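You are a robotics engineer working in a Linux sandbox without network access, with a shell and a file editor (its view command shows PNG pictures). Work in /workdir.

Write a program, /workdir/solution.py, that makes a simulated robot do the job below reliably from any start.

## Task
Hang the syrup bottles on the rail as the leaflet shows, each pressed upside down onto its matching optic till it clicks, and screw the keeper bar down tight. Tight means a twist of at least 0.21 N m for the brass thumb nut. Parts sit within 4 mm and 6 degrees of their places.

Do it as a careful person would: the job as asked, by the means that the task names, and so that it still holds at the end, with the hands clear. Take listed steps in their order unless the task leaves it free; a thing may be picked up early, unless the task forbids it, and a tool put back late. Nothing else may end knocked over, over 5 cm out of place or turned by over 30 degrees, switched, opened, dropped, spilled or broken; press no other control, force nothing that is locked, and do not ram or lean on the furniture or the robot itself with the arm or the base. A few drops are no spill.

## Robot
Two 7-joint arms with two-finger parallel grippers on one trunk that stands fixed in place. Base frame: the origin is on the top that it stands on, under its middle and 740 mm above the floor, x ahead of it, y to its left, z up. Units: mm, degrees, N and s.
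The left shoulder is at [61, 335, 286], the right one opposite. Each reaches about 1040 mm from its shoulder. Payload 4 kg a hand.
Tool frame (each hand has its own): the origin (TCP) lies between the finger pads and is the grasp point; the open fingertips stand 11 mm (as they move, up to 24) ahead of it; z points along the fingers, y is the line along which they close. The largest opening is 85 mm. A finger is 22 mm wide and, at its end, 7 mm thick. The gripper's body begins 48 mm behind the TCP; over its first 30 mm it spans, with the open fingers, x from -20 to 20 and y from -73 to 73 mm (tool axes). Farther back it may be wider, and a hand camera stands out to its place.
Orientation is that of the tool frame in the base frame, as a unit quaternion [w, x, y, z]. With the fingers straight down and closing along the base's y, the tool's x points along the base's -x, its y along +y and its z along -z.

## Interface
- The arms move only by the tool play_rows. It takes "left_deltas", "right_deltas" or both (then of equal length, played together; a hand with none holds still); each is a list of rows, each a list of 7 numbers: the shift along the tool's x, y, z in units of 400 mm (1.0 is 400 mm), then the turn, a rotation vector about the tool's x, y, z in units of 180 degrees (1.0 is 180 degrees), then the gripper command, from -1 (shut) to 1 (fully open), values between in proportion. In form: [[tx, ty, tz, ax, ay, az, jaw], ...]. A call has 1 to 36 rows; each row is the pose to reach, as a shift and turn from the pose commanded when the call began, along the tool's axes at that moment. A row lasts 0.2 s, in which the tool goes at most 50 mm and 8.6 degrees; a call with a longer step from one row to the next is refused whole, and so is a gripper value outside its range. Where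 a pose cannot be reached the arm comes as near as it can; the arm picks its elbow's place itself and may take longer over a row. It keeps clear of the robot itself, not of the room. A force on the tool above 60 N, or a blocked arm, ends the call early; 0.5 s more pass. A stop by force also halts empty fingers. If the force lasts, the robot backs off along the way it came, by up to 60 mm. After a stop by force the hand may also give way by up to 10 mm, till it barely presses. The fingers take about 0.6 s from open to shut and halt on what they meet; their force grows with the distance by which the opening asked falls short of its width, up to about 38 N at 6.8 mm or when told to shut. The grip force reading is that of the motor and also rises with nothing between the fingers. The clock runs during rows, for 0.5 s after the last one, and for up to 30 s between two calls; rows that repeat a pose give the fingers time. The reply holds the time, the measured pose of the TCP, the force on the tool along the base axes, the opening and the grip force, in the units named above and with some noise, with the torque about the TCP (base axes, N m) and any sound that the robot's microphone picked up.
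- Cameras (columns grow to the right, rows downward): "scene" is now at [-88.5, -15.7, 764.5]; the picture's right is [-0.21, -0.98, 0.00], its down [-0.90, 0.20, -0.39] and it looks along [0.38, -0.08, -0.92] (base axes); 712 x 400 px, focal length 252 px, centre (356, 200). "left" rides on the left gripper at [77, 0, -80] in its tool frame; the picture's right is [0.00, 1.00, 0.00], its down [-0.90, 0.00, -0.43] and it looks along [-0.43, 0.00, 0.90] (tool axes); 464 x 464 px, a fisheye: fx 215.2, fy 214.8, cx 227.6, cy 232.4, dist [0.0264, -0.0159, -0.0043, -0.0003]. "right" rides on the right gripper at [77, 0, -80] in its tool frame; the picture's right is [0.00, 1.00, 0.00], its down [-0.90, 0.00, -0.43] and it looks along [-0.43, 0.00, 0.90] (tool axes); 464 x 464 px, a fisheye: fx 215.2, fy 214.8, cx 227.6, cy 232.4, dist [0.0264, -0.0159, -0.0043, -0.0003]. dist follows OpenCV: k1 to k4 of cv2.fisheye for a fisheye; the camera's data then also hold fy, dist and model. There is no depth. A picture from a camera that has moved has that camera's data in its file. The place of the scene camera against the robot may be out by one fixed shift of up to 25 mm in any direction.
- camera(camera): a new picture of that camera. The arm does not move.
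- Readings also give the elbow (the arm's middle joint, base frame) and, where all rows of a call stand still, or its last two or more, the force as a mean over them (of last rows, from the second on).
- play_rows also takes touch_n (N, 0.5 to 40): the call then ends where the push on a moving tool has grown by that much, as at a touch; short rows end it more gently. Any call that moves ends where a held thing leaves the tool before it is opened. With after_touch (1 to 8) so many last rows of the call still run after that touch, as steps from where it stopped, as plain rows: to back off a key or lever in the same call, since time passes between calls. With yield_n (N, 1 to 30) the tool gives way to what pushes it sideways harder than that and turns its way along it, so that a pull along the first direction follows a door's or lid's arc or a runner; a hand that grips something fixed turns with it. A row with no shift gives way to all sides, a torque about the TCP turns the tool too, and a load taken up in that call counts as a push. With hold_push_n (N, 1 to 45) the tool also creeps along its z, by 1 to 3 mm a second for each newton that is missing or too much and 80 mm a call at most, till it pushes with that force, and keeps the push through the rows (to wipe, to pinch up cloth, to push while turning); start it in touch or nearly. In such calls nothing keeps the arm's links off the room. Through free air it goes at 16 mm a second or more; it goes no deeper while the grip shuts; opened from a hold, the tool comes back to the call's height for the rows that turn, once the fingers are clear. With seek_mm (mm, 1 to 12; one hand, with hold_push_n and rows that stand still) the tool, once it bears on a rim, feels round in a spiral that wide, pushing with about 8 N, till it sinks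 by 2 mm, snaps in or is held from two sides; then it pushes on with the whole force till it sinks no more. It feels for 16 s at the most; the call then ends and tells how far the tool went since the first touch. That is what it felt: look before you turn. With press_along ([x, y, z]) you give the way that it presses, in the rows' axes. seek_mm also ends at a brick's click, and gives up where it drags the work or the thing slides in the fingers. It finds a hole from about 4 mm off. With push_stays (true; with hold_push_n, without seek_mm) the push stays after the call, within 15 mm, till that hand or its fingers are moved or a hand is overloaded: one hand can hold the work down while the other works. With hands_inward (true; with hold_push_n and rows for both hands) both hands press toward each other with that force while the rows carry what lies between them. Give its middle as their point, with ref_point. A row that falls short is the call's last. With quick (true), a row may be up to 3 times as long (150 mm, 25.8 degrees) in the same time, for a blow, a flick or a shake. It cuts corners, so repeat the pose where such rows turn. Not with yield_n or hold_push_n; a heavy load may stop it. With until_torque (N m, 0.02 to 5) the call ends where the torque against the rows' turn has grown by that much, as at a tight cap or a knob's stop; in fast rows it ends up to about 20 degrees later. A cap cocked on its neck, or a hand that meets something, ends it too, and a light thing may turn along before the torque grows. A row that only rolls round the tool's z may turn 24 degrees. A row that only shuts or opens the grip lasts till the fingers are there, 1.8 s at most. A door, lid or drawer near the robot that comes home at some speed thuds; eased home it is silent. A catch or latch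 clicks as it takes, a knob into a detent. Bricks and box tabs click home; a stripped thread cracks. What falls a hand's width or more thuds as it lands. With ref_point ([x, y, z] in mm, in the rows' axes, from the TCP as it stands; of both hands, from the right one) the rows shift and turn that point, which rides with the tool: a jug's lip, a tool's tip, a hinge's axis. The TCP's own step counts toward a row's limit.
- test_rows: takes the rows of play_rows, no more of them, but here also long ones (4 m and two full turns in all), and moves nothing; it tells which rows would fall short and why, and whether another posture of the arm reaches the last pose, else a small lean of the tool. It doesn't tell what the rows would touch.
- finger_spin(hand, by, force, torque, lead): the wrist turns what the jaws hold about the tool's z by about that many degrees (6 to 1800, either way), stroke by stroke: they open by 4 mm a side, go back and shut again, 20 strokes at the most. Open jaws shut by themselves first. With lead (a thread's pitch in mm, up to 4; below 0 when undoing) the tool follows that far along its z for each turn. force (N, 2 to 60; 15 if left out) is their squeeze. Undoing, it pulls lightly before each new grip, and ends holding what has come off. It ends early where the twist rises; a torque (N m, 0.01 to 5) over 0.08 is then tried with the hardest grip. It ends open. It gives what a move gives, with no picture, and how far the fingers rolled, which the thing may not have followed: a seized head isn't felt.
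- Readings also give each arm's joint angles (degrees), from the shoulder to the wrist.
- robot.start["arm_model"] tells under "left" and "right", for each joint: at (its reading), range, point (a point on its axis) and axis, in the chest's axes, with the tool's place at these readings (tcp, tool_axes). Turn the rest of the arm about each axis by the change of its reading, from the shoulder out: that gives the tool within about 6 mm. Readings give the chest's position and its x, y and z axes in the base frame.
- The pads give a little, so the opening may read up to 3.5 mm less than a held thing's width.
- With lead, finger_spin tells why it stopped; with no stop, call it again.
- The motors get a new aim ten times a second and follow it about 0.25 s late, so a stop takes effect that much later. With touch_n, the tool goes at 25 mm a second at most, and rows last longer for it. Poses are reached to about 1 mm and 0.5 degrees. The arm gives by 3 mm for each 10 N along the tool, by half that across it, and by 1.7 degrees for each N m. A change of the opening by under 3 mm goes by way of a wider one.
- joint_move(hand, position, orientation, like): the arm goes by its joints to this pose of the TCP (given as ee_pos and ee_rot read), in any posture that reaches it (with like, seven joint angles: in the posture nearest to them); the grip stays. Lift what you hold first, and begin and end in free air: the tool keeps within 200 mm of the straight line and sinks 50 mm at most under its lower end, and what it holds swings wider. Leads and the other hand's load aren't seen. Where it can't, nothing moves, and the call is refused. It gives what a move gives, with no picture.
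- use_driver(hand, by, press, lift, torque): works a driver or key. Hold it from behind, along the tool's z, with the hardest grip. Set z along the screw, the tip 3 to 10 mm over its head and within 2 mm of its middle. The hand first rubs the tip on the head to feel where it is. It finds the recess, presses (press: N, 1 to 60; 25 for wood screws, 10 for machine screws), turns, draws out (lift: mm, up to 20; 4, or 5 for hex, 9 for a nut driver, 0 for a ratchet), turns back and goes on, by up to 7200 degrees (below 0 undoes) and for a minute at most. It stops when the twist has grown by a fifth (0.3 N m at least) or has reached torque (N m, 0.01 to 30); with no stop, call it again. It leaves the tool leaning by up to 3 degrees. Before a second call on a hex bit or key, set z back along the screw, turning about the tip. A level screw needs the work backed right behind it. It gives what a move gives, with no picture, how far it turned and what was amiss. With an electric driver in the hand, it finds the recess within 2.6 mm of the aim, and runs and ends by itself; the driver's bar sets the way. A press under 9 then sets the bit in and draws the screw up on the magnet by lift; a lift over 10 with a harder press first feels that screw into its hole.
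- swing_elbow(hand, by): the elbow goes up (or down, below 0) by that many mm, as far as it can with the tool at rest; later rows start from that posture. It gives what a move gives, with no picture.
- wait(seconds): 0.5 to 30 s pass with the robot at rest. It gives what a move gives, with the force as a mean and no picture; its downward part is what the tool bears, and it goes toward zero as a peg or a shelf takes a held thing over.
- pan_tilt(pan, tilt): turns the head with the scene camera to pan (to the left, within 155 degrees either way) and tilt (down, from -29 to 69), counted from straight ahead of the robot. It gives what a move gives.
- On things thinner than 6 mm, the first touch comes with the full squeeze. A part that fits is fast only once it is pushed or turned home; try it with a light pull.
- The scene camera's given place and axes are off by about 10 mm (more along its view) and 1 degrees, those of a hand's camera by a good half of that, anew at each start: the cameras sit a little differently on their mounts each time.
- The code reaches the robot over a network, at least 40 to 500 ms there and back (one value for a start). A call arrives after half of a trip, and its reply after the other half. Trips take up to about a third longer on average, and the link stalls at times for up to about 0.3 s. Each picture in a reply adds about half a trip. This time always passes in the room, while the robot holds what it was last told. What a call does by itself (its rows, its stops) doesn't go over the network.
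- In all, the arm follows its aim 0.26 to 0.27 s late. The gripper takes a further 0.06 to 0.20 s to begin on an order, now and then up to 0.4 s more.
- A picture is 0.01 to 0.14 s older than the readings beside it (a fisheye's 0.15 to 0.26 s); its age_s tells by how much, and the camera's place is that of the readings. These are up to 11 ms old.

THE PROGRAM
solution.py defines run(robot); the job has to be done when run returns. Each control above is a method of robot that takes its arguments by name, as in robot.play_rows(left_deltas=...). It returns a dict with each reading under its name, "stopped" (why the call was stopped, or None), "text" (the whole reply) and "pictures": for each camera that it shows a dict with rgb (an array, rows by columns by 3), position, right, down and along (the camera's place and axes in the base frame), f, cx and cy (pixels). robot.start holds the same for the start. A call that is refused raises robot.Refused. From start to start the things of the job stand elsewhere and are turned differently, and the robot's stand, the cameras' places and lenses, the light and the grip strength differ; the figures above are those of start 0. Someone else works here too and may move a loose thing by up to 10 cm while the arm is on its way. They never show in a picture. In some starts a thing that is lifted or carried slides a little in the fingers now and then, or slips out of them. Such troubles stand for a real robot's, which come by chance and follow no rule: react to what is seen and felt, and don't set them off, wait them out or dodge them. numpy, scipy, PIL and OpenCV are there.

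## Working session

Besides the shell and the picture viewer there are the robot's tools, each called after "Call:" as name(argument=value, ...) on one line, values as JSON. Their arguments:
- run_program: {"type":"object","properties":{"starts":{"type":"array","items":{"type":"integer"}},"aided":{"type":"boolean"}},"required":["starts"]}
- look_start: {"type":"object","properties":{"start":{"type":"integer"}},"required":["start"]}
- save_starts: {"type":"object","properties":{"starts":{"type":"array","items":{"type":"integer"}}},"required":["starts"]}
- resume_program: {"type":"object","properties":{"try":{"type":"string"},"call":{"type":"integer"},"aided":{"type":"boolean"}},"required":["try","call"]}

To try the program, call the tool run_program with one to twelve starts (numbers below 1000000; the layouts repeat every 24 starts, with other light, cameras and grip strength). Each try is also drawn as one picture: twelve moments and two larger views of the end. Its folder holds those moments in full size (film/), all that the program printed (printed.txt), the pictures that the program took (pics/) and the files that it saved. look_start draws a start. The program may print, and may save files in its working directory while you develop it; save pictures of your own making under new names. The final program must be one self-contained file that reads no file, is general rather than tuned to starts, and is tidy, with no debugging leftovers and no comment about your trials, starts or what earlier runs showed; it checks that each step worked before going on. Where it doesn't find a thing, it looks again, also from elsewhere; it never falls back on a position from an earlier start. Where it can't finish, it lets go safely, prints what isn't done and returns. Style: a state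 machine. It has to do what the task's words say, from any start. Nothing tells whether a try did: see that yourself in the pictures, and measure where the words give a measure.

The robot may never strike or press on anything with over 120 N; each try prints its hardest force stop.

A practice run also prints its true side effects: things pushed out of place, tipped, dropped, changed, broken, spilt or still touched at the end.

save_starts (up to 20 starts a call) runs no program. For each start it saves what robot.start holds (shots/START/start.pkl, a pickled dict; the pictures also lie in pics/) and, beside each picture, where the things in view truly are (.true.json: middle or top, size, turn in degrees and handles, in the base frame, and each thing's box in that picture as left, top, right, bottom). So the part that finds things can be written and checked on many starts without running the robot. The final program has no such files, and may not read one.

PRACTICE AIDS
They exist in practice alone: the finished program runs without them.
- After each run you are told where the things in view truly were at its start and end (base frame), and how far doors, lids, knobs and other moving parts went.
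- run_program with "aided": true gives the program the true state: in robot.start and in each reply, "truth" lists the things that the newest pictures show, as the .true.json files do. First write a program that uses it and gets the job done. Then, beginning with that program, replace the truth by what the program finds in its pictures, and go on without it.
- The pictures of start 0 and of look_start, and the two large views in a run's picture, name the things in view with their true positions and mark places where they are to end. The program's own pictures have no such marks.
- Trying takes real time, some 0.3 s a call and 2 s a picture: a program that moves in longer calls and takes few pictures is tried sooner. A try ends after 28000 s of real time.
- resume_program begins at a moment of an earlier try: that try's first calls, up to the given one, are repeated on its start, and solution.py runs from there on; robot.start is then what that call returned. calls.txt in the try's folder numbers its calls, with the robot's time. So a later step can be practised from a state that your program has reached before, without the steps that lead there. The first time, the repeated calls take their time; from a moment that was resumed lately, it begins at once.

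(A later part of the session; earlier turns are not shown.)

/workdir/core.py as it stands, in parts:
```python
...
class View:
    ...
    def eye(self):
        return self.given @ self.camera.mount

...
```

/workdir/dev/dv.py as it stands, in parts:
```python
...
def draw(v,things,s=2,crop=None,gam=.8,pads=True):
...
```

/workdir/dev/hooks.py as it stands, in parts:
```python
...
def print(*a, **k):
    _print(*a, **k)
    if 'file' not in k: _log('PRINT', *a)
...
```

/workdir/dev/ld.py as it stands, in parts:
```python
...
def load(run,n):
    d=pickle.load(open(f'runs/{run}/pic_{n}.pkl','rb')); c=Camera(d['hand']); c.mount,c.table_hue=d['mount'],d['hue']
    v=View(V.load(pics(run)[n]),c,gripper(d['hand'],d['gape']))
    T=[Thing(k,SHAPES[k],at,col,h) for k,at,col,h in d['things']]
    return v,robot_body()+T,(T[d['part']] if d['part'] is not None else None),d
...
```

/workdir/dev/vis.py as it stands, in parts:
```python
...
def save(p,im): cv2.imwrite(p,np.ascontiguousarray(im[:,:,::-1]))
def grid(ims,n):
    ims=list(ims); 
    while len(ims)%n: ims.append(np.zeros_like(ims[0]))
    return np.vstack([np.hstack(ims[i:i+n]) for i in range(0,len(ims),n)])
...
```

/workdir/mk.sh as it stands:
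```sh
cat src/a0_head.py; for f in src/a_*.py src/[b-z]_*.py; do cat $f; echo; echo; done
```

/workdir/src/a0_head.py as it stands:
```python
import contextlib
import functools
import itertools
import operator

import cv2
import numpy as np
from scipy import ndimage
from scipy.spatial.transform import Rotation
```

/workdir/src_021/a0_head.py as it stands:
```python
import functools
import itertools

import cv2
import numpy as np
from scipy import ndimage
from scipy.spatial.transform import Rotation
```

```bash
cd /workdir; cat src/g_grasp.py src/l_planner.py
```

```text
def grip(centre, heading, lean, ahead):
    """A tool pose in a part's frame.

    The camera's side faces heading; lean tips the wrist toward that side (below zero) or away from it;
    the point centre lies so far ahead of the TCP.
    """
    r = turn(EZ, heading) @ turn(EY, -lean) @ np.diag([1.0, -1, -1])
    return pose(np.array(centre, float) - ahead * r[:, 2], r)


class Grasp:
    """One way to hold a part: its width between the fingers, and tool poses that hold it so, each with a cost."""

    def __init__(self, width, spare, grips, seats=True):
        self.width, self.opening, self.seats = width, width + spare, seats
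        self.grips, self.costs = (np.array(column, float) for column in zip(*grips))


def sine(degrees):
    return float(np.sin(np.radians(degrees)))


def steps(half, step):
    return range(-half, half + 1, step)


GRASPS = {
    "bracket": [
        Grasp(36.3, 18, [(grip((0, 0, 30), h, lean, 10), abs(lean) / 6) for h in (90, -90) for lean in steps(60, 10)]),
        Grasp(33.6, 18, [(grip((11 * sine(90 - lean), 0, 15 + 10 * abs(sine(lean))), h, sign * lean, fingertip(33.6)),
                          4 + abs(lean) / 6 + sign) for h, sign in ((180, 1), (0, -1)) for lean in steps(70, 10)])],
    "optic": [
        Grasp(41.4, 18, [(grip((0, 0, 58), h + turned, lean, 5), abs(lean) / 8 + abs(turned) / 6 + extra)
                         for h, extra in ((180, 0), (0, 2)) for turned in steps(45, 15) for lean in steps(60, 15)])],
    "bottle": [
        Grasp(48.8, 24, [(grip((0, 0, z), 180 + turned, lean, 3), (90 - lean) / 5 + abs(turned) / 8 + (z - 66) / 6)
                         for z in (66, 84) for turned in steps(50, 10) for lean in (88, 82, 76)]),
        Grasp(26.2, 22, [(grip((0, 0, 139), h, lean, 10), abs(lean) / 5)
                         for h in range(0, 360, 30) for lean in steps(60, 20)], seats=False)],
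    "sleeve": [
        Grasp(21.4, 22, [(grip((0, 0, 32), h, lean, 10), abs(lean) / 5)
                         for h in range(0, 360, 30) for lean in steps(45, 15)])],
    "nut": [
        Grasp(31.5, 20, [(grip((0, 0, 3), h, 0, fingertip(31.5)), 0) for h in range(0, 360, 15)]),
        Grasp(31.5, 20, [(grip((0, 0, 3 + 11 * abs(sine(lean))), h, lean, fingertip(31.5)), abs(lean) / 5)
                         for h in range(0, 360, 30) for lean in (-35, -20, 20, 35)], seats=False)],
    "bar": [
        Grasp(30.0, 22, [(grip((0, y, 1 + 11 * abs(sine(lean))), h, lean, fingertip(30)), 6 * (y == 0) + abs(lean) / 2)
                         for h in (90, -90) for y in (0, 44 * sine(h)) for lean in (-15, 0, 15)])],
}
# A finer choice of grips, for a small part that stands in a corner.
CRAMPED = {kind: Grasp(width, 16, [(grip((0, 0, low + 11 * abs(sine(lean))), h, lean, fingertip(width)) @ pose(aside * EX),
                                    abs(lean) / 5 + abs(aside) / 2) for h in range(0, 360, 15) for lean in steps(60, 10)
                                   for aside in (-4, 0, 4)], seats=False)
           for kind, width, low in (("nut", 31.5, 3), ("sleeve", 21.4, 22))}
# For a fallen part: the heights along its axis at which it is held, and the leans toward its top, to stand it up.
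RIGHTING = {"bracket": ((21,), range(30, 61, 5)), "optic": ((94,), range(10, 81, 10)), "bottle": ((66, 84, 48), (2, 8, 14)),
            "sleeve": ((27, 20), range(30, 61, 5)), "nut": ((10,), range(30, 61, 5))}
# The turns about its upright axis that leave a part as it was, and how far it sinks onto its seat.
SYMMETRIES = {"sleeve": range(0, 360, 30), "nut": range(0, 360, 15), "bar": (0, 180)}
OVERLAP = {"bracket": SLOT_TOP, "optic": HOOK_UNDERSIDE - TONGUE_END, "bottle": CORK_TOP - COLLAR_TOP,
           "sleeve": STUD_TOP - POST_TOP, "bar": STUD_TOP - POST_TOP - SLEEVE_HEIGHT,
           "nut": STUD_TOP - POST_TOP - SLEEVE_HEIGHT - BAR_THICKNESS}
BACK, LIFT, HOVER = 60.0, 45.0, 22.0


def is_fallen(part):
    return part.kind != "bar" and part.at[2, 2] < 0.9


def is_tipped(part):
    return part.kind == "bar" and abs(part.at[2, 0]) > 0.24


def levelled(bar):
    """A bar's pose with its roll taken out."""
    along, across = bar.at[:3, 1], unit(np.cross(bar.at[:3, 1], EZ))
    return pose(bar.middle, np.column_stack([across, along, np.cross(across, along)])) @ pose(-bar.shape.middle)


def astride(bar):
    """The open hand astride the middle of a bar that leans on its rest."""
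    frame = inverse(bar.at) @ levelled(bar)
    return Grasp(30.0, 22, [(frame @ grip((0, 0, 1 + 11 * abs(sine(lean))), h, lean, fingertip(30)), abs(lean) / 2)
                            for h in (90, -90) for lean in steps(30, 15)], seats=False)


def pinches(part):
    """Where the fingers can close on a fallen part: a level line, the width, and the height along its axis."""
    x, y, z = part.at[:3, :3].T
    across = y if z[2] < -0.7 else unit(np.cross(EZ, z))
    faces = [(line * np.copysign(1, line @ across), width, 21) for line, width in ((x, 36.3), (y, 33.6), (z, BRACKET_TOP))]
    return {"bracket": sorted((face for face in faces if abs(face[0][2]) < 0.7), key=lambda face: -face[0] @ across),
            "optic": [(across, 17.0, 94), (across, 41.4, 31)],
            "bottle": [(across, 48.8, 66), (across, 48.8, 30), (across, 26.2, 136)],
            "sleeve": [(across, 21.4, 22), (z, SLEEVE_HEIGHT, 22)],
            "nut": [(across, 31.2, 10), (z, NUT_HEIGHT, 9)]}[part.kind]


def from_above(part, line, width, height, lean, depth=16.0):
    """Two grips on a fallen part that close along a level line, with the fingertips at most depth past its axis."""
    ahead = unit(np.cross(line, EZ))
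    frame = pose(apply(part.at, height * EZ), np.column_stack([ahead, line, np.cross(ahead, line)]))
    depth = min(depth, (frame[2, 3] - part.shape.lowest(part.at) - 1.5 - 11 * abs(sine(lean))) / sine(90 - lean))
    return [inverse(part.at) @ frame @ grip((0, 0, 0), h, sign * lean, fingertip(width) - depth)
            for h, sign in ((0, -1), (180, 1))]


def righting(part):
    """Grips on a fallen part from which a quarter turn about the fingers' line brings its top toward the top."""
    (across, width, _), (heights, leans) = pinches(part)[0], RIGHTING[part.kind]
    overturned, grips = part.at[2, 2] < -0.7, []
    for line, height, lean in itertools.product([across, -across][:1 + overturned], heights, leans):
        under = 16.8 if overturned else height - COLLAR_TOP * (part.kind == "optic")
        depth = min((under - 1.5 - 11 * sine(90 - lean)) / sine(lean), 16)
        cost = abs(lean - np.mean(leans)) / 5 + abs(height - heights[0]) / 6
        grips += [(tool, cost) for tool in from_above(part, line, width, height, lean, depth)]
    return Grasp(width, 20, grips, seats=False)


def moving(part):
    """Ways to hold a fallen part, so as to lay it down elsewhere."""
    for line, width, height in pinches(part):
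        balls = tool_balls(width + 14)
        grips = [(tool, abs(lean) / 6) for lean in steps(50, 10) for tool in from_above(part, line, width, height, lean)
                 if (part.shape.distance(apply(tool, balls[:, :3])) > balls[:, 3] - 2.5).all()]
        if grips:
            yield Grasp(width, 14, grips, seats=False)


def seat(kind, y, hung=False):
    """Where a part is put, in the stand's frame, or where it hangs once it is let go."""
    bracket_z = RAIL_TOP - SLOT_TOP
    optic_z = bracket_z + BRACKET_TOP - HOOK_UNDERSIDE
    bar_z = POST_TOP + SLEEVE_HEIGHT
    sagging = pose(SAG_CENTRE, turn(EY, SAG)) @ pose(np.negative(SAG_CENTRE))
    return {"bracket": upright(RAIL_X - SLOT_X, y, bracket_z),
            "optic": (sagging if hung else np.eye(4)) @ upright(OPTIC_X, y, optic_z),
            "bottle": sagging @ pose((OPTIC_X, y, optic_z + COLLAR_TOP + BOTTLE_HEIGHT), turn(EX, 180)),
            "sleeve": upright(POST_X, y, POST_TOP),
            "bar": upright(POST_X, 0, bar_z),
            "nut": upright(POST_X, y, bar_z + BAR_THICKNESS)}[kind]
PARKED = {"left": np.array([0.0, -12, 90, 88, 0, 90, 0]), "right": np.array([0.0, -12, 90, 88, 0, 90, 0])}
GOOD, NO_WAY = 8.0, -99.0


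class Leg:
    """One carry: a hand takes the part by a grip and brings it to goal, a slot's seat or a place on the table."""

    def __init__(self, part, hand, grasp, grip, goal, slot=None):
        self.part, self.hand, self.grasp, self.grip, self.goal, self.slot = part, hand, grasp, grip, goal, slot

    def adopt(self, gape):
        """Go on with the grip as it is, now that the part has slid in the fingers."""
        seats = self.grasp.seats and abs(gape - self.grasp.width) < 3.5 and self.part.kind != "nut"
        self.grip = inverse(self.part.at)
        self.grasp = Grasp(gape, 20, [(self.grip, 0)], seats)

    @property
    def up(self):
        """The way along which the part comes off its goal."""
        return self.goal[:3, 2] * np.sign(self.goal[2, 2]) if self.slot else EZ

    @property
    def rise(self):
        return OVERLAP[self.part.kind] + HOVER if self.slot else LIFT


class Planner:
    """Chooses hands, grips and postures, for a scene in which the idle arm is parked."""

    def __init__(self, scene, arms):
        self.scene, self.arms, self.failures = scene, arms, []

    def space(self, hand, opening, part=None):
        other = HANDS[hand == HANDS[0]]
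        idle = self.arms[other].balls(PARKED[other], FULL_OPENING)
        return Space(self.arms[hand], self.scene.around(part), idle, self.scene.wall, opening)

    def strokes(self, hand, part, opening, tools, rise, placing):
        """Rate the strokes that take the part up, or put it down, at these tool poses."""
        space = self.space(hand, opening, part)
        raised, back = shifted(tools, rise * EZ), tools @ pose(-BACK * EZ)
        stations = [tools, *((raised, back) if placing else (back, raised)), tools @ pose(-BACK / 2 * EZ)]
        return rate_strokes(space, stations)

    def merits(self, hand, part, grasp, places, rise=LIFT, grips=slice(None)):
        """The merit of each grip (columns) with the part at each place (rows)."""
        tools = places[:, None] @ grasp.grips[grips]
        _, first, same = np.unique(tools.reshape(-1, 16).round(3) + 0.0, axis=0, return_index=True, return_inverse=True)
        index, merit, _ = self.strokes(hand, part, grasp.opening, tools.reshape(-1, 4, 4)[first], rise, False)
        best = np.full(len(first), NO_WAY)
        np.maximum.at(best, index, merit)
        merits = best[same].reshape(tools.shape[:2])
        for failed in (tool for name, tool in self.failures if name == hand):
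            alike = np.einsum("...ij,ij", tools[..., :3, :3], failed[:3, :3]) > 2.85
            merits -= 10 * (alike & (norm(tools[..., :3, 3] - failed[:3, 3]) < 25))
        return merits

    def rate(self, part, grasps):
        return {(hand, grasp): self.merits(hand, part, grasp, part.at[None])[0] for hand in HANDS for grasp in grasps}

    def picks(self, part):
        picks = self.rate(part, GRASPS[part.kind])
        if part.kind in CRAMPED and max(merits.max() for merits in picks.values()) < GOOD:
            picks.update(self.rate(part, [CRAMPED[part.kind]]))
        return picks

    def goals(self, slot):
        return np.array([self.scene.seat(slot) @ upright(0, 0, 0, yaw) for yaw in SYMMETRIES.get(slot.kind, [0])])

    def places(self, slot, part=None):
        part = part or Thing(slot.kind, SHAPES[slot.kind], np.eye(4))
        return {(hand, grasp): self.merits(hand, part, grasp, self.goals(slot), OVERLAP[slot.kind] + HOVER)
                for hand in HANDS for grasp in GRASPS[slot.kind] if grasp.seats}

    def direct(self, part, slot, picks, places):
        """The best single carry to the slot, with its merit."""
        best = (NO_WAY / 2, None)
        for (hand, grasp), merits in places.items():
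            both = np.minimum(merits, picks[hand, grasp]) - grasp.costs
            i, j = np.unravel_index(both.argmax(), both.shape)
            if both[i, j] > best[0]:
                best = (both[i, j], Leg(part, hand, grasp, grasp.grips[j], self.goals(slot)[i], slot))
        return best

    def spots(self, part, near, count=14):
        """Roomy places on the table, spread out, the nearest to a point and to the stand first."""
        points = GROUND[::5, ::5].reshape(-1, 3)
        points = points[on_table(self.scene.stand, points, 90) & (points[:, 0] > 120)]
        for _, failed in self.failures:
            points = points[norm((points - failed[:3, 3])[:, :2]) > 50]
        room = np.minimum(clearance(self.scene.around(part), points + 10 * EZ), 110)
        worth = room - (norm(points - near) + norm(points - self.scene.stand.middle)) / 20
        chosen = []
        for point in points[room > 55][np.argsort(-worth[room > 55])]:
            if len(chosen) < count and all(norm(point - other) > 70 for other in chosen):
                chosen.append(point)
        return chosen

    def stops(self, part, spot, lies):
        """The poses in which a part has room at this spot, lying in one of these ways."""
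        poses = np.array([upright(*spot, yaw) @ lie for lie in lies for yaw in range(0, 360, 30)])
        balls = np.array(LOAD_BALLS[part.kind], float)
        centres = apply(poses, balls[:, :3])
        roomy = clearance(self.scene.around(part), centres) - balls[:, 3] > 25
        return poses[(roomy & on_table(self.scene.stand, centres, 60)).all(1)]

    def put_aside(self, leg, near):
        """A carry that puts the held part down on the table, upright if it can be; None if there is none."""
        part = leg.part
        on_side = [part.shape.resting(turn(EY, 90) @ turn(EZ, roll)) for roll in range(0, 360, 90)]
        over_fingers = [part.shape.resting(turn(EY, way) @ leg.grip[:3, :3].T) for way in (180, 150, -150)]
        for lies in ([np.eye(4)], on_side, over_fingers):
            stops = np.vstack([np.zeros((0, 4, 4))] + [self.stops(part, spot, lies) for spot in self.spots(part, near)])
            index, merit, _ = self.strokes(leg.hand, part, leg.grasp.opening, stops @ leg.grip, LIFT, placing=True)
            if len(index):
                best = index[(np.minimum(merit, 22) - norm(stops[index, :3, 3] - near) / 100).argmax()]
                return Leg(part, leg.hand, leg.grasp, leg.grip, stops[best])
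        return None

    def in_place(self, part, grasps, slot=None):
        """The best way to take hold of a part that is not to be lifted; None if there is none."""
        (hand, grasp), merits = max(self.rate(part, grasps).items(), key=lambda pick: (pick[1] - pick[0][1].costs).max())
        if merits.max() <= NO_WAY:
            return None
        goal = pose(self.scene.seat(slot, hung=True)[:3, 3], part.at[:3, :3]) if slot else part.at
        return Leg(part, hand, grasp, grasp.grips[(merits - grasp.costs).argmax()], goal, slot)

    def by_table(self, part, picks, places, lies=(np.eye(4),)):
        """The best carry to a place on the table, with its merit; given places, a second carry must reach one of them."""
        def shortlist(merits, grasp):
            worth = merits - grasp.costs
            return np.argsort(-worth)[:min(10, int((merits > NO_WAY).sum()))]

        places = {way: merits.max(0) for way, merits in places.items()}
        best = (NO_WAY / 2, None)
        for spot in self.spots(part, part.middle):
            stops = self.stops(part, spot, lies)
            onward = np.full(len(stops), NO_WAY if places else 30.0)
            for (hand, grasp), merits in places.items():
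                some = shortlist(merits, grasp)
                if len(some) and len(stops):
                    worth = np.minimum(self.merits(hand, part, grasp, stops, grips=some), merits[some]) - grasp.costs[some]
                    onward = np.maximum(onward, worth.max(1))
            stops, onward = stops[onward > best[0]], onward[onward > best[0]]
            for (hand, grasp), merits in picks.items():
                some = shortlist(merits, grasp)
                if len(some) and len(stops):
                    worth = np.minimum(self.merits(hand, part, grasp, stops, grips=some), merits[some]) - grasp.costs[some]
                    worth = np.minimum(worth, onward[:, None]) + 0.1 * np.maximum(worth, onward[:, None])
                    i, j = np.unravel_index(worth.argmax(), worth.shape)
                    if worth[i, j] > best[0]:
                        best = (worth[i, j], Leg(part, hand, grasp, grasp.grips[some[j]], stops[i]))
            if best[0] > GOOD + 8:
                break
        return best

    def toward_upright(self, part):
        """The carry that stands a fallen part up, or else brings it to where that can be done; None if there is none."""
        grasp = righting(part)
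        lies = [part.shape.resting(turn(EY, way)) for way in (90, -90)] if part.at[2, 2] < -0.7 else [np.eye(4)]
        _, leg = self.by_table(part, self.rate(part, [grasp]), {}, lies)
        if leg:
            return leg
        stops = np.vstack([self.stops(part, spot, lies) for spot in self.spots(part, part.middle)[:4]])
        places = {(hand, grasp): self.merits(hand, part, grasp, stops) for hand in HANDS}
        return self.by_table(part, self.rate(part, list(moving(part))), places, [part.shape.resting(part.at[:3, :3])])[1]

    def next_leg(self, slots, parts):
        """The next carry toward one of these slots, the hardest slot first; None if there is none."""
        for part in parts:
            slot = self.scene.slot_under(part)
            if slot:
                return self.in_place(part, [grasp for grasp in GRASPS[part.kind] if grasp.seats], slot)
            if is_tipped(part):
                return self.in_place(part, [astride(part)])
        for leg in filter(None, map(self.toward_upright, filter(is_fallen, parts))):
            return leg
        parts = [part for part in parts if not is_fallen(part)]
        picks = {part: self.picks(part) for part in parts}
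        places = {slot: self.places(slot, next((p for p in parts if slot.colour and p.colour == slot.colour), None))
                  for slot in slots}
        ease = {slot: max((m - way[1].costs).max() for way, m in places[slot].items()) for slot in slots}
        for slot in sorted((slot for slot in slots if ease[slot] > NO_WAY / 2), key=ease.get):
            fitting = [part for part in parts if part.colour == slot.colour]
            best = max([(NO_WAY / 2, None)] + [self.direct(part, slot, picks[part], places[slot]) for part in fitting],
                       key=lambda option: option[0])
            if best[0] < min(GOOD, ease[slot] - 6) and fitting:
                part = max(fitting, key=lambda p: max((m - way[1].costs).max() for way, m in picks[p].items()))
                detour = self.by_table(part, picks[part], places[slot])
                best = detour if detour[0] > best[0] + 8 else best
            if best[1]:
                return best[1]
        return None
```

```bash
cd /workdir; cat src/m_rig.py src/n_pilot.py; cat dev/hooks.py
```

```text
AT_REST = np.zeros((10, 3))


class Setback(Exception):
    """A step did not work out; the job takes stock and tries again."""


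class Refusal(Setback):
    """There is no way to make a move; nothing was touched."""


class Hand:
    """One arm with its gripper and camera: what it reads, and the calls that move it."""

    def __init__(self, name, rig):
        self.name, self.rig, self.arm = name, rig, Arm(name, rig.robot.start)
        self.camera, self.opening = Camera(name), FULL_OPENING
        self.bias = np.zeros(3)

    def read(self, what):
        return np.array(self.rig.now[f"{self.name}_{what}"], float)

    @property
    def joints(self):
        return self.read("joint angles")

    @property
    def width(self):
        return float(self.read("gripper_width"))

    @property
    def gape(self):
        """The distance between the pads' faces, which give a little under a grip."""
        return self.width + (1.5 if self.opening == 0 else 0.0)

    @property
    def tool(self):
        return pose(self.read("ee_pos") + self.bias, Rotation.from_quat(np.roll(self.read("ee_rot"), -1)).as_matrix())

    @property
    def loaded(self):
        return self.opening == 0 and self.width > 3

    def grips(self, width):
        return self.opening == 0 and abs(self.width - width) <= 3.5

    def view(self, picture):
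        return View(picture, self.camera, gripper(self.name, self.gape))

    def picture(self):
        self.rig.call("wait", seconds=0.5)
        view = self.view(self.rig.call("camera", camera=self.name)["pictures"][self.name])
        self.bias = view.tool[:3, 3] - self.read("ee_pos")
        return view

    def play(self, ways, **options):
        """Play rows of shifts (mm) and turns (degrees) along the tool's axes. Returns why it stopped, if it did."""
        rows = [[*(way / np.repeat([400, 180], 3)).tolist(), self.opening / 42.5 - 1] for way in ways]
        return self.rig.call("play_rows", **{f"{self.name}_deltas": rows}, **options)["stopped"]

    def step(self, change, pace=25.0, rest=0, **options):
        """Move straight by change (a pose in the tool's frame), pace mm a row."""
        way = untwist(change)
        count = int(np.clip(max(norm(way[:3]) / pace, norm(way[3:]) / min(7.0, pace / 2)) + 1, 1, 36 - rest))
        return self.play(np.r_[np.arange(1, count + 1) / count, np.ones(rest)][:, None] * way, **options)

    def shift(self, by, **options):
        return self.step(pose(np.asarray(by, float) @ self.tool[:3, :3]), **options)

    def move(self, goal, **options):
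        """Move through free air to a pose."""
        stopped = self.step(inverse(self.tool) @ goal, **options)
        if stopped:
            raise Setback(f"the {self.name} hand was stopped: {stopped}")

    def home_in(self, goal, drop, askew):
        """Sink by stages to a pose from drop mm over it, taking out at each stage what the arm has missed."""
        for left in (drop, 0.66 * drop, 0.33 * drop, 0, 0, 0, 0):
            miss = untwist(inverse(self.tool) @ shifted(goal, left * EZ))
            if left == 0 and norm((self.tool - goal)[:2, 3]) < 0.3 and norm(miss[:3]) < 1 and norm(miss[3:]) < askew:
                return
            self.move(shifted(goal, left * EZ), pace=10, rest=1, touch_n=10)

    def open_to(self, opening):
        if opening != self.opening:
            self.opening = opening
            self.step(np.eye(4), rest=1)

    def press(self, force, down, path=AT_REST, **options):
        """Push along down with this force, while the tool goes through the shifts of path (base axes)."""
        axes = self.tool[:3, :3]
        return self.play(np.hstack([path @ axes, 0 * path]), hold_push_n=force, press_along=(down @ axes).tolist(), **options)

    def spin(self, way, torque, most):
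        """Turn a nut on (way 1) or off (-1) until that stops, by most degrees. Returns why it stopped."""
        rolled, stopped = 0.0, None
        while not stopped and rolled < most:
            reply = self.rig.call("finger_spin", hand=self.name, by=way * float(np.clip(most - rolled, 90, 1800)),
                                  lead=way * THREAD_PITCH, torque=torque)
            rolled, stopped = rolled + max(abs(reply.get("fingers rolled", 0)), 30), reply["stopped"]
        self.opening = 0 if self.read("finger_force") > 5 else self.width
        return stopped or ""

    def swing(self, goal, depth=0):
        """Go straight through joint space, in stretches short enough to leave the arm no choice."""
        start, width = self.joints, self.width
        count = int((np.abs(goal - start) / [45, 35, 45, 45, 60, 45, 100]).max()) + 1
        for i in range(1, count + 1):
            q = start + (goal - start) * i / count
            tool = self.arm.forward(q)[0][0]
            try:
                reply = self.rig.call("joint_move", hand=self.name, position=tool[:3, 3].tolist(), like=q.tolist(),
                                      orientation=np.roll(Rotation.from_matrix(tool[:3, :3]).as_quat(), 1).tolist())
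            except Refusal:
                if depth == 2:
                    raise
                self.swing((self.joints + q) / 2, depth + 1)
                self.swing(q, depth + 1)
                continue
            if reply["stopped"]:
                raise Setback(f"the {self.name} arm was stopped: {reply['stopped']}")
            if self.opening == 0 and not self.grips(width):
                raise Setback(f"the {self.name} hand's load has shifted")


class Rig:
    """The robot, with its newest readings."""

    def __init__(self, robot):
        self.robot, self.now, self.sounds = robot, robot.start, ""
        self.hands = {name: Hand(name, self) for name in HANDS}

    def call(self, control, **arguments):
        try:
            reply = getattr(self.robot, control)(**arguments)
        except self.robot.Refused as refusal:
            raise Refusal(f"{control} was refused: {refusal}") from refusal
        self.sounds += "".join(line for line in reply["text"].splitlines() if line.startswith("heard"))
        if "left_ee_pos" in reply:
            self.now = reply
        return reply

    def other(self, hand):
        return self.hands[HANDS[hand.name == HANDS[0]]]
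HEADROOM = 180.0


def novelty(point, views):
    """A rating of the directions from a point, by how far they lie from those of these views."""
    seen = unit(np.array([view.eye[:3, 3] for view in views] + [point - EZ]) - point)
    return lambda ways: angle_between(ways[:, None], seen).min(1).clip(0, 45)


class Pilot:
    """Takes the arms through free space, one at a time, with the other one parked."""

    def __init__(self, rig, scene, planner):
        self.rig, self.scene, self.planner = rig, scene, planner
        self.rng = np.random.default_rng(0)
        self.unseen = [Thing("unseen", make_solid(((-400, 520), (-900, 450), (0, 255))), np.eye(4))]

    def space(self, hand):
        other = self.rig.other(hand)
        load = next(((t.kind, t.at) for t in self.scene.parts if t.hand == hand.name), None)
        return Space(hand.arm, self.scene.around() + self.unseen,
                     other.arm.balls(other.joints, other.width), self.scene.wall, max(hand.width, hand.opening), load)

    def travel(self, hand, postures):
        """Go to the first of these postures to which there is a way."""
        for posture in postures[:4]:
            path = self.space(hand).route(hand.joints, posture, self.rng)
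            if path:
                with contextlib.suppress(Refusal):
                    for waypoint in path[1:]:
                        hand.swing(waypoint)
                    return
        raise Refusal(f"the {hand.name} arm has no way to its goal")

    def park(self, hand):
        posture = np.r_[PARKED[hand.name][:6], np.clip(hand.joints[6], -120, 120)]
        if np.abs(hand.joints - posture)[:6].max() > 10:
            self.travel(hand, [posture])

    def engage(self, name):
        hand = self.rig.hands[name]
        self.park(self.rig.other(hand))
        return hand

    def withdraw(self, hand):
        """Draw an empty hand back, or else up, if that leads into the clear."""
        space, share = self.space(hand), np.linspace(0.3, 1, 4)[:, None]
        ways = (-BACK * hand.tool[:3, 2], BACK * EZ)
        gaps = [space.hand_gap(shifted(np.tile(hand.tool, (4, 1, 1)), share * way), cap=10.0).min() for way in ways]
        if max(gaps) >= min(0, space.hand_gap(hand.tool[None])[0]):
            hand.shift(ways[int(gaps[1] > gaps[0] + 2)], pace=10, touch_n=8)

    @staticmethod
    def effort(hand, postures):
        return np.abs(postures - hand.joints) @ [1, 1, 1, 1, 0.6, 0.6, 0.3] / 60

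    def enter(self, hand, part, opening, tools, rise, placing):
        """Go to the entry of the best stroke to one of these tool poses; returns that pose's index."""
        index, merit, postures = self.planner.strokes(hand.name, part, opening, tools, rise, placing)
        if not len(index):
            raise Setback(f"the {hand.name} hand has no room for the {part}")
        best = np.argsort(self.effort(hand, postures) - merit)
        best = best[index[best] == index[best[0]]]
        self.travel(hand, postures[best])
        return index[best[0]]

    def look_from(self, hand, tool):
        """A picture from this tool pose."""
        postures, _ = hand.arm.postures(tool[None])
        postures = postures[(hand.arm.room(postures) > 8) & (self.space(hand).gap(postures) > 15)]
        self.travel(hand, postures[np.argsort(self.effort(hand, postures))])
        return hand.picture()

    def look_at(self, point, distance, leans, worth):
        """A picture of a point from above the loose things; worth rates the directions from the point to the eye."""
        turns = np.array([grip((0, 0, 0), heading, lean, 0) for heading in range(0, 360, 20) for lean in leans])
        outward = -(turns @ MOUNT)[:, :3, 2]
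        tools = shifted(turns, point + distance * outward - (turns @ MOUNT)[:, :3, 3])
        tools[:, 2, 3] = np.maximum(tools[:, 2, 3], HEADROOM + 15)
        eyes = (tools @ MOUNT)[:, :3, 3]
        around = point + lattice((20, 20), (20, 20))
        others = [t for t in self.scene.around() if clearance([t], point) > 5]
        clear = np.array([1 - np.any([t.shape.hides(apply(inverse(t.at), around), apply(inverse(t.at), eye))
                                      for t in others], axis=0).mean() for eye in eyes])
        value = worth(unit(eyes - point)) + 40 * clear
        options = []
        for hand in self.rig.hands.values():
            space = self.planner.space(hand.name, FULL_OPENING)
            index, merit, postures = rate_strokes(space, [tools])
            rating = value[index] + np.minimum(merit, 24) - self.effort(hand, postures) - 30 * (space.gap(postures) < 20)
            options += [(rating[i], hand.name, postures[i]) for i in np.argsort(-rating)[:15:5]]
        for _, name, posture in sorted(options, key=operator.itemgetter(0), reverse=True):
            with contextlib.suppress(Refusal):
                hand = self.engage(name)
                hand.open_to(FULL_OPENING)
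                self.travel(hand, [posture])
                return hand.picture()
        raise Refusal("no hand can look there")

# ---- development hooks
import sys as _sys, time as _time, pickle as _pickle
np.set_printoptions(suppress=True, precision=1, linewidth=200)
_LOG = open('log.txt', 'w')
def _log(*a): print(*a, file=_LOG, flush=True)
def _near(T, p):
    j = _JOB[0]
    kind = j.missing[0].kind if j.missing and j.scene.stand else j.leg.part.kind if j.leg else '?'
    T = [t for t in T or [] if kind in t['name']]
    return sorted(T, key=lambda t: norm(np.array(t['centre']) - p))[:1]
_call = Rig.call
def _logged(self, control, **k):
    self.n = getattr(self, 'n', 0) + 1
    try: r = _call(self, control, **k)
    except Refusal as e:
        self.n -= 1; _log('   refused', control, e, np.array(k.get('like', [])), 'from', np.array(self.now[k.get('hand', 'left') + '_joint angles'])); raise
    opts = {a: b for a, b in k.items() if a in ('touch_n', 'hold_push_n', 'seek_mm', 'by', 'torque', 'until_torque')}
    h = k.get('hand') or k.get('camera') or ('left' if 'left_deltas' in k else 'right')
    extra = [l for l in r['text'].split('\n') if not l.startswith(('left_', 'right_', 'time', 'chest', 'head', 'truth', 'picture', 'stopped', 'left joints', 'right joints')) and l.strip()]
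    if control == 'camera': self.truth = r.get('truth'); _log(f'   #{self.n} pic {h}', *[(t['centre'], t['yaw'], t.get('tilt', 0), t['foot_top_z']) for t in _near(self.truth, self.now[h + '_ee_pos'])])
    elif control == 'finger_spin': _log(f'   #{self.n} spin', k['by'], np.array(r[h + '_ee_pos']), 'w', r[h + '_gripper_width'], r[h + '_finger_force'], {a: b for a, b in r.items() if not a.startswith(('left_', 'right_', 'text', 'truth', 'pictures', 'chest', 'head'))})
    elif opts or r['stopped'] or any('sound' in l or 'heard' in l for l in extra):
        _log(f'   #{self.n} {control} {opts} pos', np.array(r[h + '_ee_pos']), 'F', np.array(r[h + '_ft_force']), 'w', r[h + '_gripper_width'], '|', str(r['stopped']).replace('the force on the tool changed by as much as was asked; the commanded pose now lies on the row\'s line, as far along as the tool got', 'TOUCH'), '|', ' / '.join(extra)[:900])
    return r
Rig.call = _logged
def _state(name):
    f = getattr(Job, name)
    def g(self):
        _JOB[0] = self
        _log(f'{name} #{getattr(self.rig, "n", 0)} t={self.rig.now["time"]:.0f} cpu={_time.process_time():.0f} wall={_time.strftime("%M:%S")}', *([self.leg.part, self.leg.hand, self.leg.slot, 'z', (self.leg.goal @ self.leg.grip)[:3, 2] * 10] if name == 'approach' else []))
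        if name == 'choose':
            S = self.scene
            _pickle.dump(dict(things=[(t.kind, t.at, t.colour) for t in S.things[4:]], slots=[(s.kind, s.y, s.colour, S.parts.index(s.part) if s.part else None) for s in S.slots],
                 cams={n: (h.camera.mount, h.camera.table_hue) for n, h in self.rig.hands.items()}, labelled=[S.parts.index(p) for p in self.labelled if p in S.parts]), open(f'state_{getattr(self.rig, "n", 0)}.pkl', 'wb'))
            if STOP and S.next_slots and S.next_slots[0].kind == STOP: return None
        return f(self)
    setattr(Job, name, g)
_JOB = [None]
for _n in [n for n, v in vars(Job).items() if n in 'survey search choose read_label approach reach level grasp carry set_down align insert press screw release settle inspect finish recover retry'.split()]: _state(_n)
_pic = Hand.picture
def _picture(self):
    v = _pic(self); j = _JOB[0]
    _pickle.dump(dict(things=[(t.kind, t.at, t.colour, t.hand) for t in j.scene.things[4:]], mount=self.camera.mount, hue=self.camera.table_hue, gape=self.gape, hand=self.name,
                      part=j.scene.things[4:].index(j.leg.part) if j.leg and j.leg.part in j.scene.things else None, truth=self.rig.truth), open(f'pic_{self.rig.n}.pkl', 'wb'))
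    return v
Hand.picture = _picture
def _wrap(name):
    f = globals()[name]
    def g(part, *a, **k):
        r = f(part, *a, **k)
        if r[0] is not None and name.startswith('follow'): _log(f'   {name} {part} {r[1]:.2f} change', untwist(inverse(part.pivot) @ r[0].at @ inverse(part.at) @ part.pivot))
        else: _log(f'   {name} {part} {r[1]:.2f}', r[0].middle if r[0] else None, *(['z', r[0].at[:3, 2] * 10] if r[0] else []))
        return r
    globals()[name] = g
for _n in ('follow_part', 'follow_held', 'find', 'find_held'): _wrap(_n)
_sight = Job.sight
def _sight2(self):
    r = _sight(self)
    _log('   sight: move', r[:3, 3] - self.hand.tool[:3, 3], 'seat off', (r @ self.leg.part.at - self.leg.goal)[:3, 3], 'in hand', untwist(self.leg.part.at @ self.leg.grip), 'home', r[:3, 3] - self.hand.bias)
    return r
Job.sight = _sight2
_sm = seated_merit
def seated_merit(*a):
    r = _sm(*a); _log(f'   seated {r:.2f}'); return r
_ttl = turn_to_label
def turn_to_label(*a):
    r = _ttl(*a); _log(f'   label {a[0]} {yaw_of(r[0]) - 90:.1f} {r[1]:.2f}'); return r
_press = Hand.press
def _press2(self, *a, **k):
    r = _press(self, *a, **k); j = _JOB[0]
    _log('   proud %.1f' % j.proud(), 'off', (self.tool - j.home)[:2, 3], 'tool', untwist(inverse(j.home) @ self.tool)[:3]); return r
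Hand.press = _press2
_print = print
def print(*a, **k):
    _print(*a, **k)
    if 'file' not in k: _log('PRINT', *a)
STOP = None
def resume(path, n0):
    def run(robot):
        d = _pickle.loads(path); job = Job(robot); S = job.scene
        T = [Thing(k, SHAPES[k], at, c) for k, at, c in d['things']]
        S.set_stand(T[0], {'green': 88.0, 'yellow': 0.0, 'red': -88.0})
        S.fixtures += [t for t in T if t.kind in ('leaflet', 'rest')]; S.parts = [t for t in T if t.kind not in ('stand', 'leaflet', 'rest')]
        for s, (_, _, _, i) in zip(S.slots, d['slots']): s.part = None if i is None else S.parts[i]
        for n, (m, hue) in d['cams'].items():
            h = job.rig.hands[n]; h.camera.mount, h.camera.table_hue = m, hue; h.opening = min(85.0, round(h.width))
        job.labelled = [S.parts[i] for i in d['labelled']]; job.missing = []; job.pilot.unseen = []
        job.rig.n = n0; job.survey = job.choose; job.run()
    return run
_home_in = Hand.home_in
def _home_in2(self, goal, *a):
    n = self.rig.n; _home_in(self, goal, *a); _log('   home_in', self.rig.n - n, (self.tool - goal)[:3, 3], untwist(inverse(goal) @ self.tool)[3:])
Hand.home_in = _home_in2
ONLY = None
_set_stand = Scene.set_stand
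def _set_stand2(self, stand, order):
    _set_stand(self, stand, order); self.order = order
    if ONLY: self.slots = [s for s in self.slots if s.kind in ONLY]
Scene.set_stand = _set_stand2
DROPS = []
_travel = Pilot.travel
def _travel2(self, hand, postures):
    j = _JOB[0]
    if hand.loaded and j.leg and j.leg.slot and j.leg.part.kind in DROPS:
        path = self.space(hand).route(hand.joints, postures[0], self.rng)
        if path:
            DROPS.remove(j.leg.part.kind)
            share = np.random.default_rng(int(j.rig.now['time'] * 10)).uniform(0.05, 0.95) * (len(path) - 1); i = int(share)
            for w in path[1:i + 1] + [path[i] + (path[i + 1] - path[i]) * (share - i)]: hand.swing(w)
            _log('   TEST DROP at', apply(hand.tool, j.leg.part.middle))
            hand.open_to(hand.width + 12); hand.open_to(0)
            raise Setback('test drop')
    return _travel(self, hand, postures)
Pilot.travel = _travel2
CONFIG = []
_init = Job.__init__
def _init2(self, robot):
    p = np.r_[robot.start['left_ee_pos'], robot.start['right_ee_pos']]
    for q, c in CONFIG:
        if norm(p - q) < 3: globals().update(c); _log('config', c)
    _init(self, robot)
Job.__init__ = _init2
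```

```bash
cd /workdir; cat dev/ld.py; cat dev/r9.py; cat dev/t1.py; ls runs/022_start4 | head -30; ls runs/022_start4/pics | head -40
```

```text
from dev.dv import *
import re,os
def pics(run):
    P=sorted(glob.glob(f'runs/{run}/pics/*t.png'),key=lambda p:int(os.path.basename(p).split('_')[0])); P=[p for p in P if not os.path.basename(p).startswith('000')]
    N=sorted(int(re.findall(r'pic_(\d+)',f)[0]) for f in glob.glob(f'runs/{run}/pic_*.pkl'))
    return dict(zip(N[::-1],P[::-1])) if int(run[:3])<21 else dict(zip(N,P[len(P)-len(N):] if len(P)>len(N)+1 else P))
def load(run,n):
    d=pickle.load(open(f'runs/{run}/pic_{n}.pkl','rb')); c=Camera(d['hand']); c.mount,c.table_hue=d['mount'],d['hue']
    v=View(V.load(pics(run)[n]),c,gripper(d['hand'],d['gape']))
    T=[Thing(k,SHAPES[k],at,col,h) for k,at,col,h in d['things']]
    return v,robot_body()+T,(T[d['part']] if d['part'] is not None else None),d
def crop(v,t,w=70,h=None):
    c=v.project(apply(v.place_of(t),t.shape.middle)).astype(int); h=h or w
    x,y=np.clip(c[0]-w,0,464-2*w),np.clip(c[1]-h,0,464-2*h); return (x,y,x+2*w,y+2*h)
def pair(v,T,cr,s=3,gam=.55):
    return [draw(v,[],s,cr,gam,False),draw(v,T,s,cr,gam)]
def load2(run,n):
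    v,T,p,d=load(run,n); f=f'dev/scenes/cal_{run}.pkl'
    if os.path.exists(f):
        C,sa=pickle.load(open(f,'rb')); v.camera.mount=C[v.hand][0]
    return v,T,p,d
def truth_of(p,d,v):
    m=apply(v.place_of(p),p.shape.middle); T=[t for t in d['truth'] or [] if p.kind in t['name']]
    return min(T,key=lambda t:norm(np.array(t['centre'])-m)) if T else None
# crops round a point: halfwidth run:n:x,y,z ...
from dev.ld import *
import sys
ims=[]; w=int(sys.argv[1])
for a in sys.argv[2:]:
    r,ns,p=a.split(':')
    for n in ns.split(','):
        v,T,_,d=load(glob.glob(f'runs/{r}')[0][5:],int(n))
        t=Thing('p',SHAPES['nut'],pose(np.array(eval(p))-SHAPES['nut'].middle)); x0,y0,x1,y1=crop(v,t,w)
        im=cv2.resize(v.rgb[y0:y1,x0:x1],(300,300),interpolation=cv2.INTER_CUBIC); cv2.putText(im,n,(2,14),0,.5,(255,0,0)); ims.append(im)
while len(ims)%4: ims.append(0*ims[0])
V.save('v/a.png',V.grid(ims,4))
# fallen finds on logged pictures:  run kind[:colour] n n n
from dev.ld import *
import sys
def test(run,kc,N,show=True):
    kind,_,col=kc.partition(':'); VS=[]
    for n in N: v,T,p,d=load2(run,n); VS.append(v)
    S=Scene(); S.stand=next(t for t in T if t.kind=='stand'); S.fixtures=[t for t in T if t.kind in('leaflet',)]
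    T=[t for t in T if not t.hand]
    t0=time.process_time(); f,m=find(Thing(kind,SHAPES[kind],None,col or None),VS,T,S.free_ground,True)
    print(run,kc,N,'%.2f'%m,f.middle,'axis',f.at[:3,2],'x',f.at[:3,0],'cpu %.1f'%(time.process_time()-t0))
    print('    truth',[(t['centre'],t['yaw'],t['tilt'],t['foot_top_z']) for t in sorted([t for t in d['truth'] if kind in t['name']],key=lambda t:norm(t['centre']-f.middle))[:1]])
    w=int(np.clip(f.shape.radius*1.1,30,232//2)); w=min([29,39,58,77,116],key=lambda x:abs(x-w))
    return sum([pair(v,T+[f],crop(v,f,w),232//w,.6) for v in f.views[:2]],[])
if __name__=='__main__':
    ims=[]
    for a in sys.argv[1:]:
        r,kc,N=a.split('/'); ims+=test(glob.glob('runs/'+r)[0][5:],kc,[int(n) for n in N.split(',')])
    V.save('v/a.png',V.grid([cv2.resize(i,(464,464)) for i in ims],4))
calls.txt
film
film.png
log.txt
pic_10.pkl
pic_104.pkl
pic_107.pkl
pic_119.pkl
pic_128.pkl
pic_135.pkl
pic_144.pkl
pic_147.pkl
pic_15.pkl
pic_162.pkl
pic_164.pkl
pic_172.pkl
pic_178.pkl
pic_25.pkl
pic_29.pkl
pic_33.pkl
pic_38.pkl
pic_47.pkl
pic_50.pkl
pic_6.pkl
pic_63.pkl
pic_75.pkl
pic_86.pkl
pic_92.pkl
pic_96.pkl
pics
000_left.json
000_left.png
000_right.json
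000_right.png
000_scene.json
000_scene.png
008_right.json
008_right.png
013_right.json
013_right.png
021_right.json
021_right.png
034_left.json
034_left.png
039_left.json
039_left.png
044_left.json
044_left.png
051_left.json
051_left.png
062_left.json
062_left.png
065_left.json
065_left.png
081_left.json
081_left.png
096_right.json
096_right.png
109_right.json
109_right.png
116_right.json
116_right.png
121_right.json
121_right.png
130_right.json
130_right.png
133_right.json
133_right.png
146_right.json
146_right.png
```

```bash
cd /workdir; for s in 4 9 22; do python - <<P
import json,glob
f=sorted(glob.glob('shots/$s/pics/*scene*.true.json'))[0]
d=json.load(open(f))
L=d if isinstance(d,list) else d.get('things',d)
for t in L:
    if 'bar' in t['name'] or 'rest' in t['name']: print($s,t)
P
done; grep -n "bar" runs/022_start4/log.txt | head -30; grep -n "bar" runs/022_start9/log.txt | head; grep -n "bar" runs/022_start22/log.txt | head -20
```

```text
4 {'name': 'keeper bar', 'centre': [390.0, -85.0, 11.0], 'size': [344.0, 30.0, 8.0], 'yaw': 90.0, 'tilt': 30, 'foot_top_z': [0.0, 22.0], 'box': [282, 161, 395, 188]}
9 {'name': 'keeper bar', 'centre': [364.0, -338.0, 12.0], 'size': [344.0, 30.0, 8.0], 'yaw': 87.0, 'tilt': 36, 'foot_top_z': [0.0, 24.0], 'box': [339, 153, 436, 189]}
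22 {'name': 'keeper bar', 'centre': [440.0, 4.0, 11.0], 'size': [344.0, 30.0, 8.0], 'yaw': 90.0, 'tilt': 30, 'foot_top_z': [0.0, 22.0], 'box': [297, 147, 399, 155]}
1:config {'ONLY': ('sleeve', 'bar', 'nut'), 'DROPS': ['nut']}
18:   find bar 0.57 [389.1 -85.6   8.8] z [ 2.8 -0.   9.6]
111:approach #119 t=257 cpu=43 wall=52:28 bar left None z [  0.   0. -10.]
113:   follow_part bar 0.79 change [  0.7  -0.4  -2.5  -0.2 -16.3  -0.1]
115:approach #128 t=277 cpu=45 wall=52:47 bar right bar z [ -0.  -0. -10.]
117:   follow_part bar 0.78 change [-0.7  0.2  0.3 -0.   0.  -0. ]
124:   follow_held bar 0.51 change [ 0.1  0.   0.  -0.   0.1 -0. ]
129:   follow_held bar 0.52 change [ 0.2  0.  -0.1 -0.   0.2 -0. ]
150:PRINT Trouble: the bar did not go home.
154:   follow_held bar 0.08 change [ -0.5  -0.  -17.2  -0.   -0.1  -0. ]
155:   find_held bar 0.33 [-79.1   0.  135.7] z [-7.8 -0.  -6.3]
156:PRINT Trouble: the bar has slid in the fingers.
160:   follow_held bar 0.15 change [-0.1 -0.   0.1  0.  -0.1 -0. ]
161:   find_held bar 0.27 [-12.5   0.   27.1] z [10.  -0.  -0.1]
165:   follow_held bar 0.11 change [-0.1 -0.   0.1  0.  -0.1 -0. ]
166:   find_held bar 0.27 [-13.3   0.   38.8] z [10. -0.  0.]
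172:   follow_part bar 0.46 change [   1.7   -7.9    0.4    0.2   -1.1 -159.7]
173:   find bar 0.40 [ 225.1 -206.9   15.9] z [-0.  0. 10.]
176:PRINT Trouble: no hand can bring the bar to its place.
181:PRINT Not done: bar, right nut, left nut.
1:config {'ONLY': ('sleeve', 'bar', 'nut'), 'DROPS': ['sleeve']}
18:   find bar 0.85 [ 364.  -339.3    9.8] z [-3.   0.2  9.5]
87:PRINT Not done: right sleeve, left sleeve, bar, right nut, left nut.
1:config {'ONLY': ('sleeve', 'bar', 'nut'), 'DROPS': ['bar']}
18:   find bar 0.55 [437.1   2.9   9.2] z [ 2.6 -0.   9.7]
100:approach #95 t=186 cpu=33 wall=51:22 bar right None z [ -0.   0. -10.]
102:   follow_part bar 0.85 change [  2.1  -0.1  -4.3  -0.2 -14.9  -0.2]
104:approach #100 t=193 cpu=34 wall=51:32 bar right bar z [ -0.   0. -10.]
106:   follow_part bar 0.82 change [ 0.4  0.1 -1.8  0.2 -0.  -0. ]
115:PRINT The bar has left the fingers.
119:   find bar 0.83 [254.2 -20.9   1.5] z [-0.   0.2 10. ]
121:   find bar 0.85 [254.5 -21.4   5. ] z [-0.  0. 10.]
124:PRINT Trouble: no hand can bring the bar to its place.
129:PRINT Not done: bar, right nut, left nut.
```

```bash
cd /workdir; cat dev/dv.py | head -60; cat > dev/b1.py <<'P'
from dev.ld import *
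ims=[]
for run,n in (('022_start4',128),('022_start22',100)):
    v,T,p,d=load(run,n)
    print([t for t in d['truth'] if 'bar' in t['name']], [ (t.kind,t.at[:3,3]) for t in T if t.kind in('rest','bar')], v.eye[:3,3])
    ims+= [draw(v,[],2,(0,0,464,464),.7,False)]
V.save('v/a.png',V.grid(ims,2))
P
export OMP_NUM_THREADS=1; sh mk.sh > core.py; python -m dev.b1
```

```text
from core import *
import dev.vis as V, glob, json, time, pickle
np.set_printoptions(suppress=True,precision=2,linewidth=170)
def cams(): return {h:Camera(h) for h in HANDS}
def lv(p,C,w=85.3):
    h='left' if 'left' in p else 'right'
    return View(V.load(p),C[h],gripper(h,w))
def draw(v,things,s=2,crop=None,gam=.8,pads=True):
    im=(255*(v.rgb/255)**gam).astype(np.uint8); x0,y0,x1,y1=crop or (0,0,464,464)
    im=np.ascontiguousarray(V.up(im[y0:y1,x0:x1],s))
    for t in list(things):
        if t.hand not in (None,v.hand) or not len(t.shape.points): continue
        _,px,_=v.edges(t,v.blockers(t,things),2000)
        for p in (px-[x0,y0]+.5)*s-.5:
            cv2.circle(im,(int(round(p[0]*16)),int(round(p[1]*16))),int(4+4*min(s,2)),(0,255,255) if t.kind!='gripper' else (255,0,255),-1,cv2.LINE_AA,4)
    return im
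[{'name': 'keeper bar', 'centre': [390.0, -85.0, 11.0], 'size': [344.0, 30.0, 8.0], 'yaw': 90.0, 'tilt': 30, 'foot_top_z': [0.0, 22.0]}] [('rest', array([349.77, -90.24,  -0.  ])), ('bar', array([387.93, -85.57,   4.97]))] [ 387.34 -161.24  161.05]
[{'name': 'keeper bar', 'centre': [440.0, 4.0, 11.0], 'size': [344.0, 30.0, 8.0], 'yaw': 90.0, 'tilt': 30, 'foot_top_z': [0.0, 22.0]}] [('rest', array([400.49, -40.59,  -0.  ])), ('bar', array([436.09,   2.93,   5.34]))] [442.85  78.4  169.64]
```

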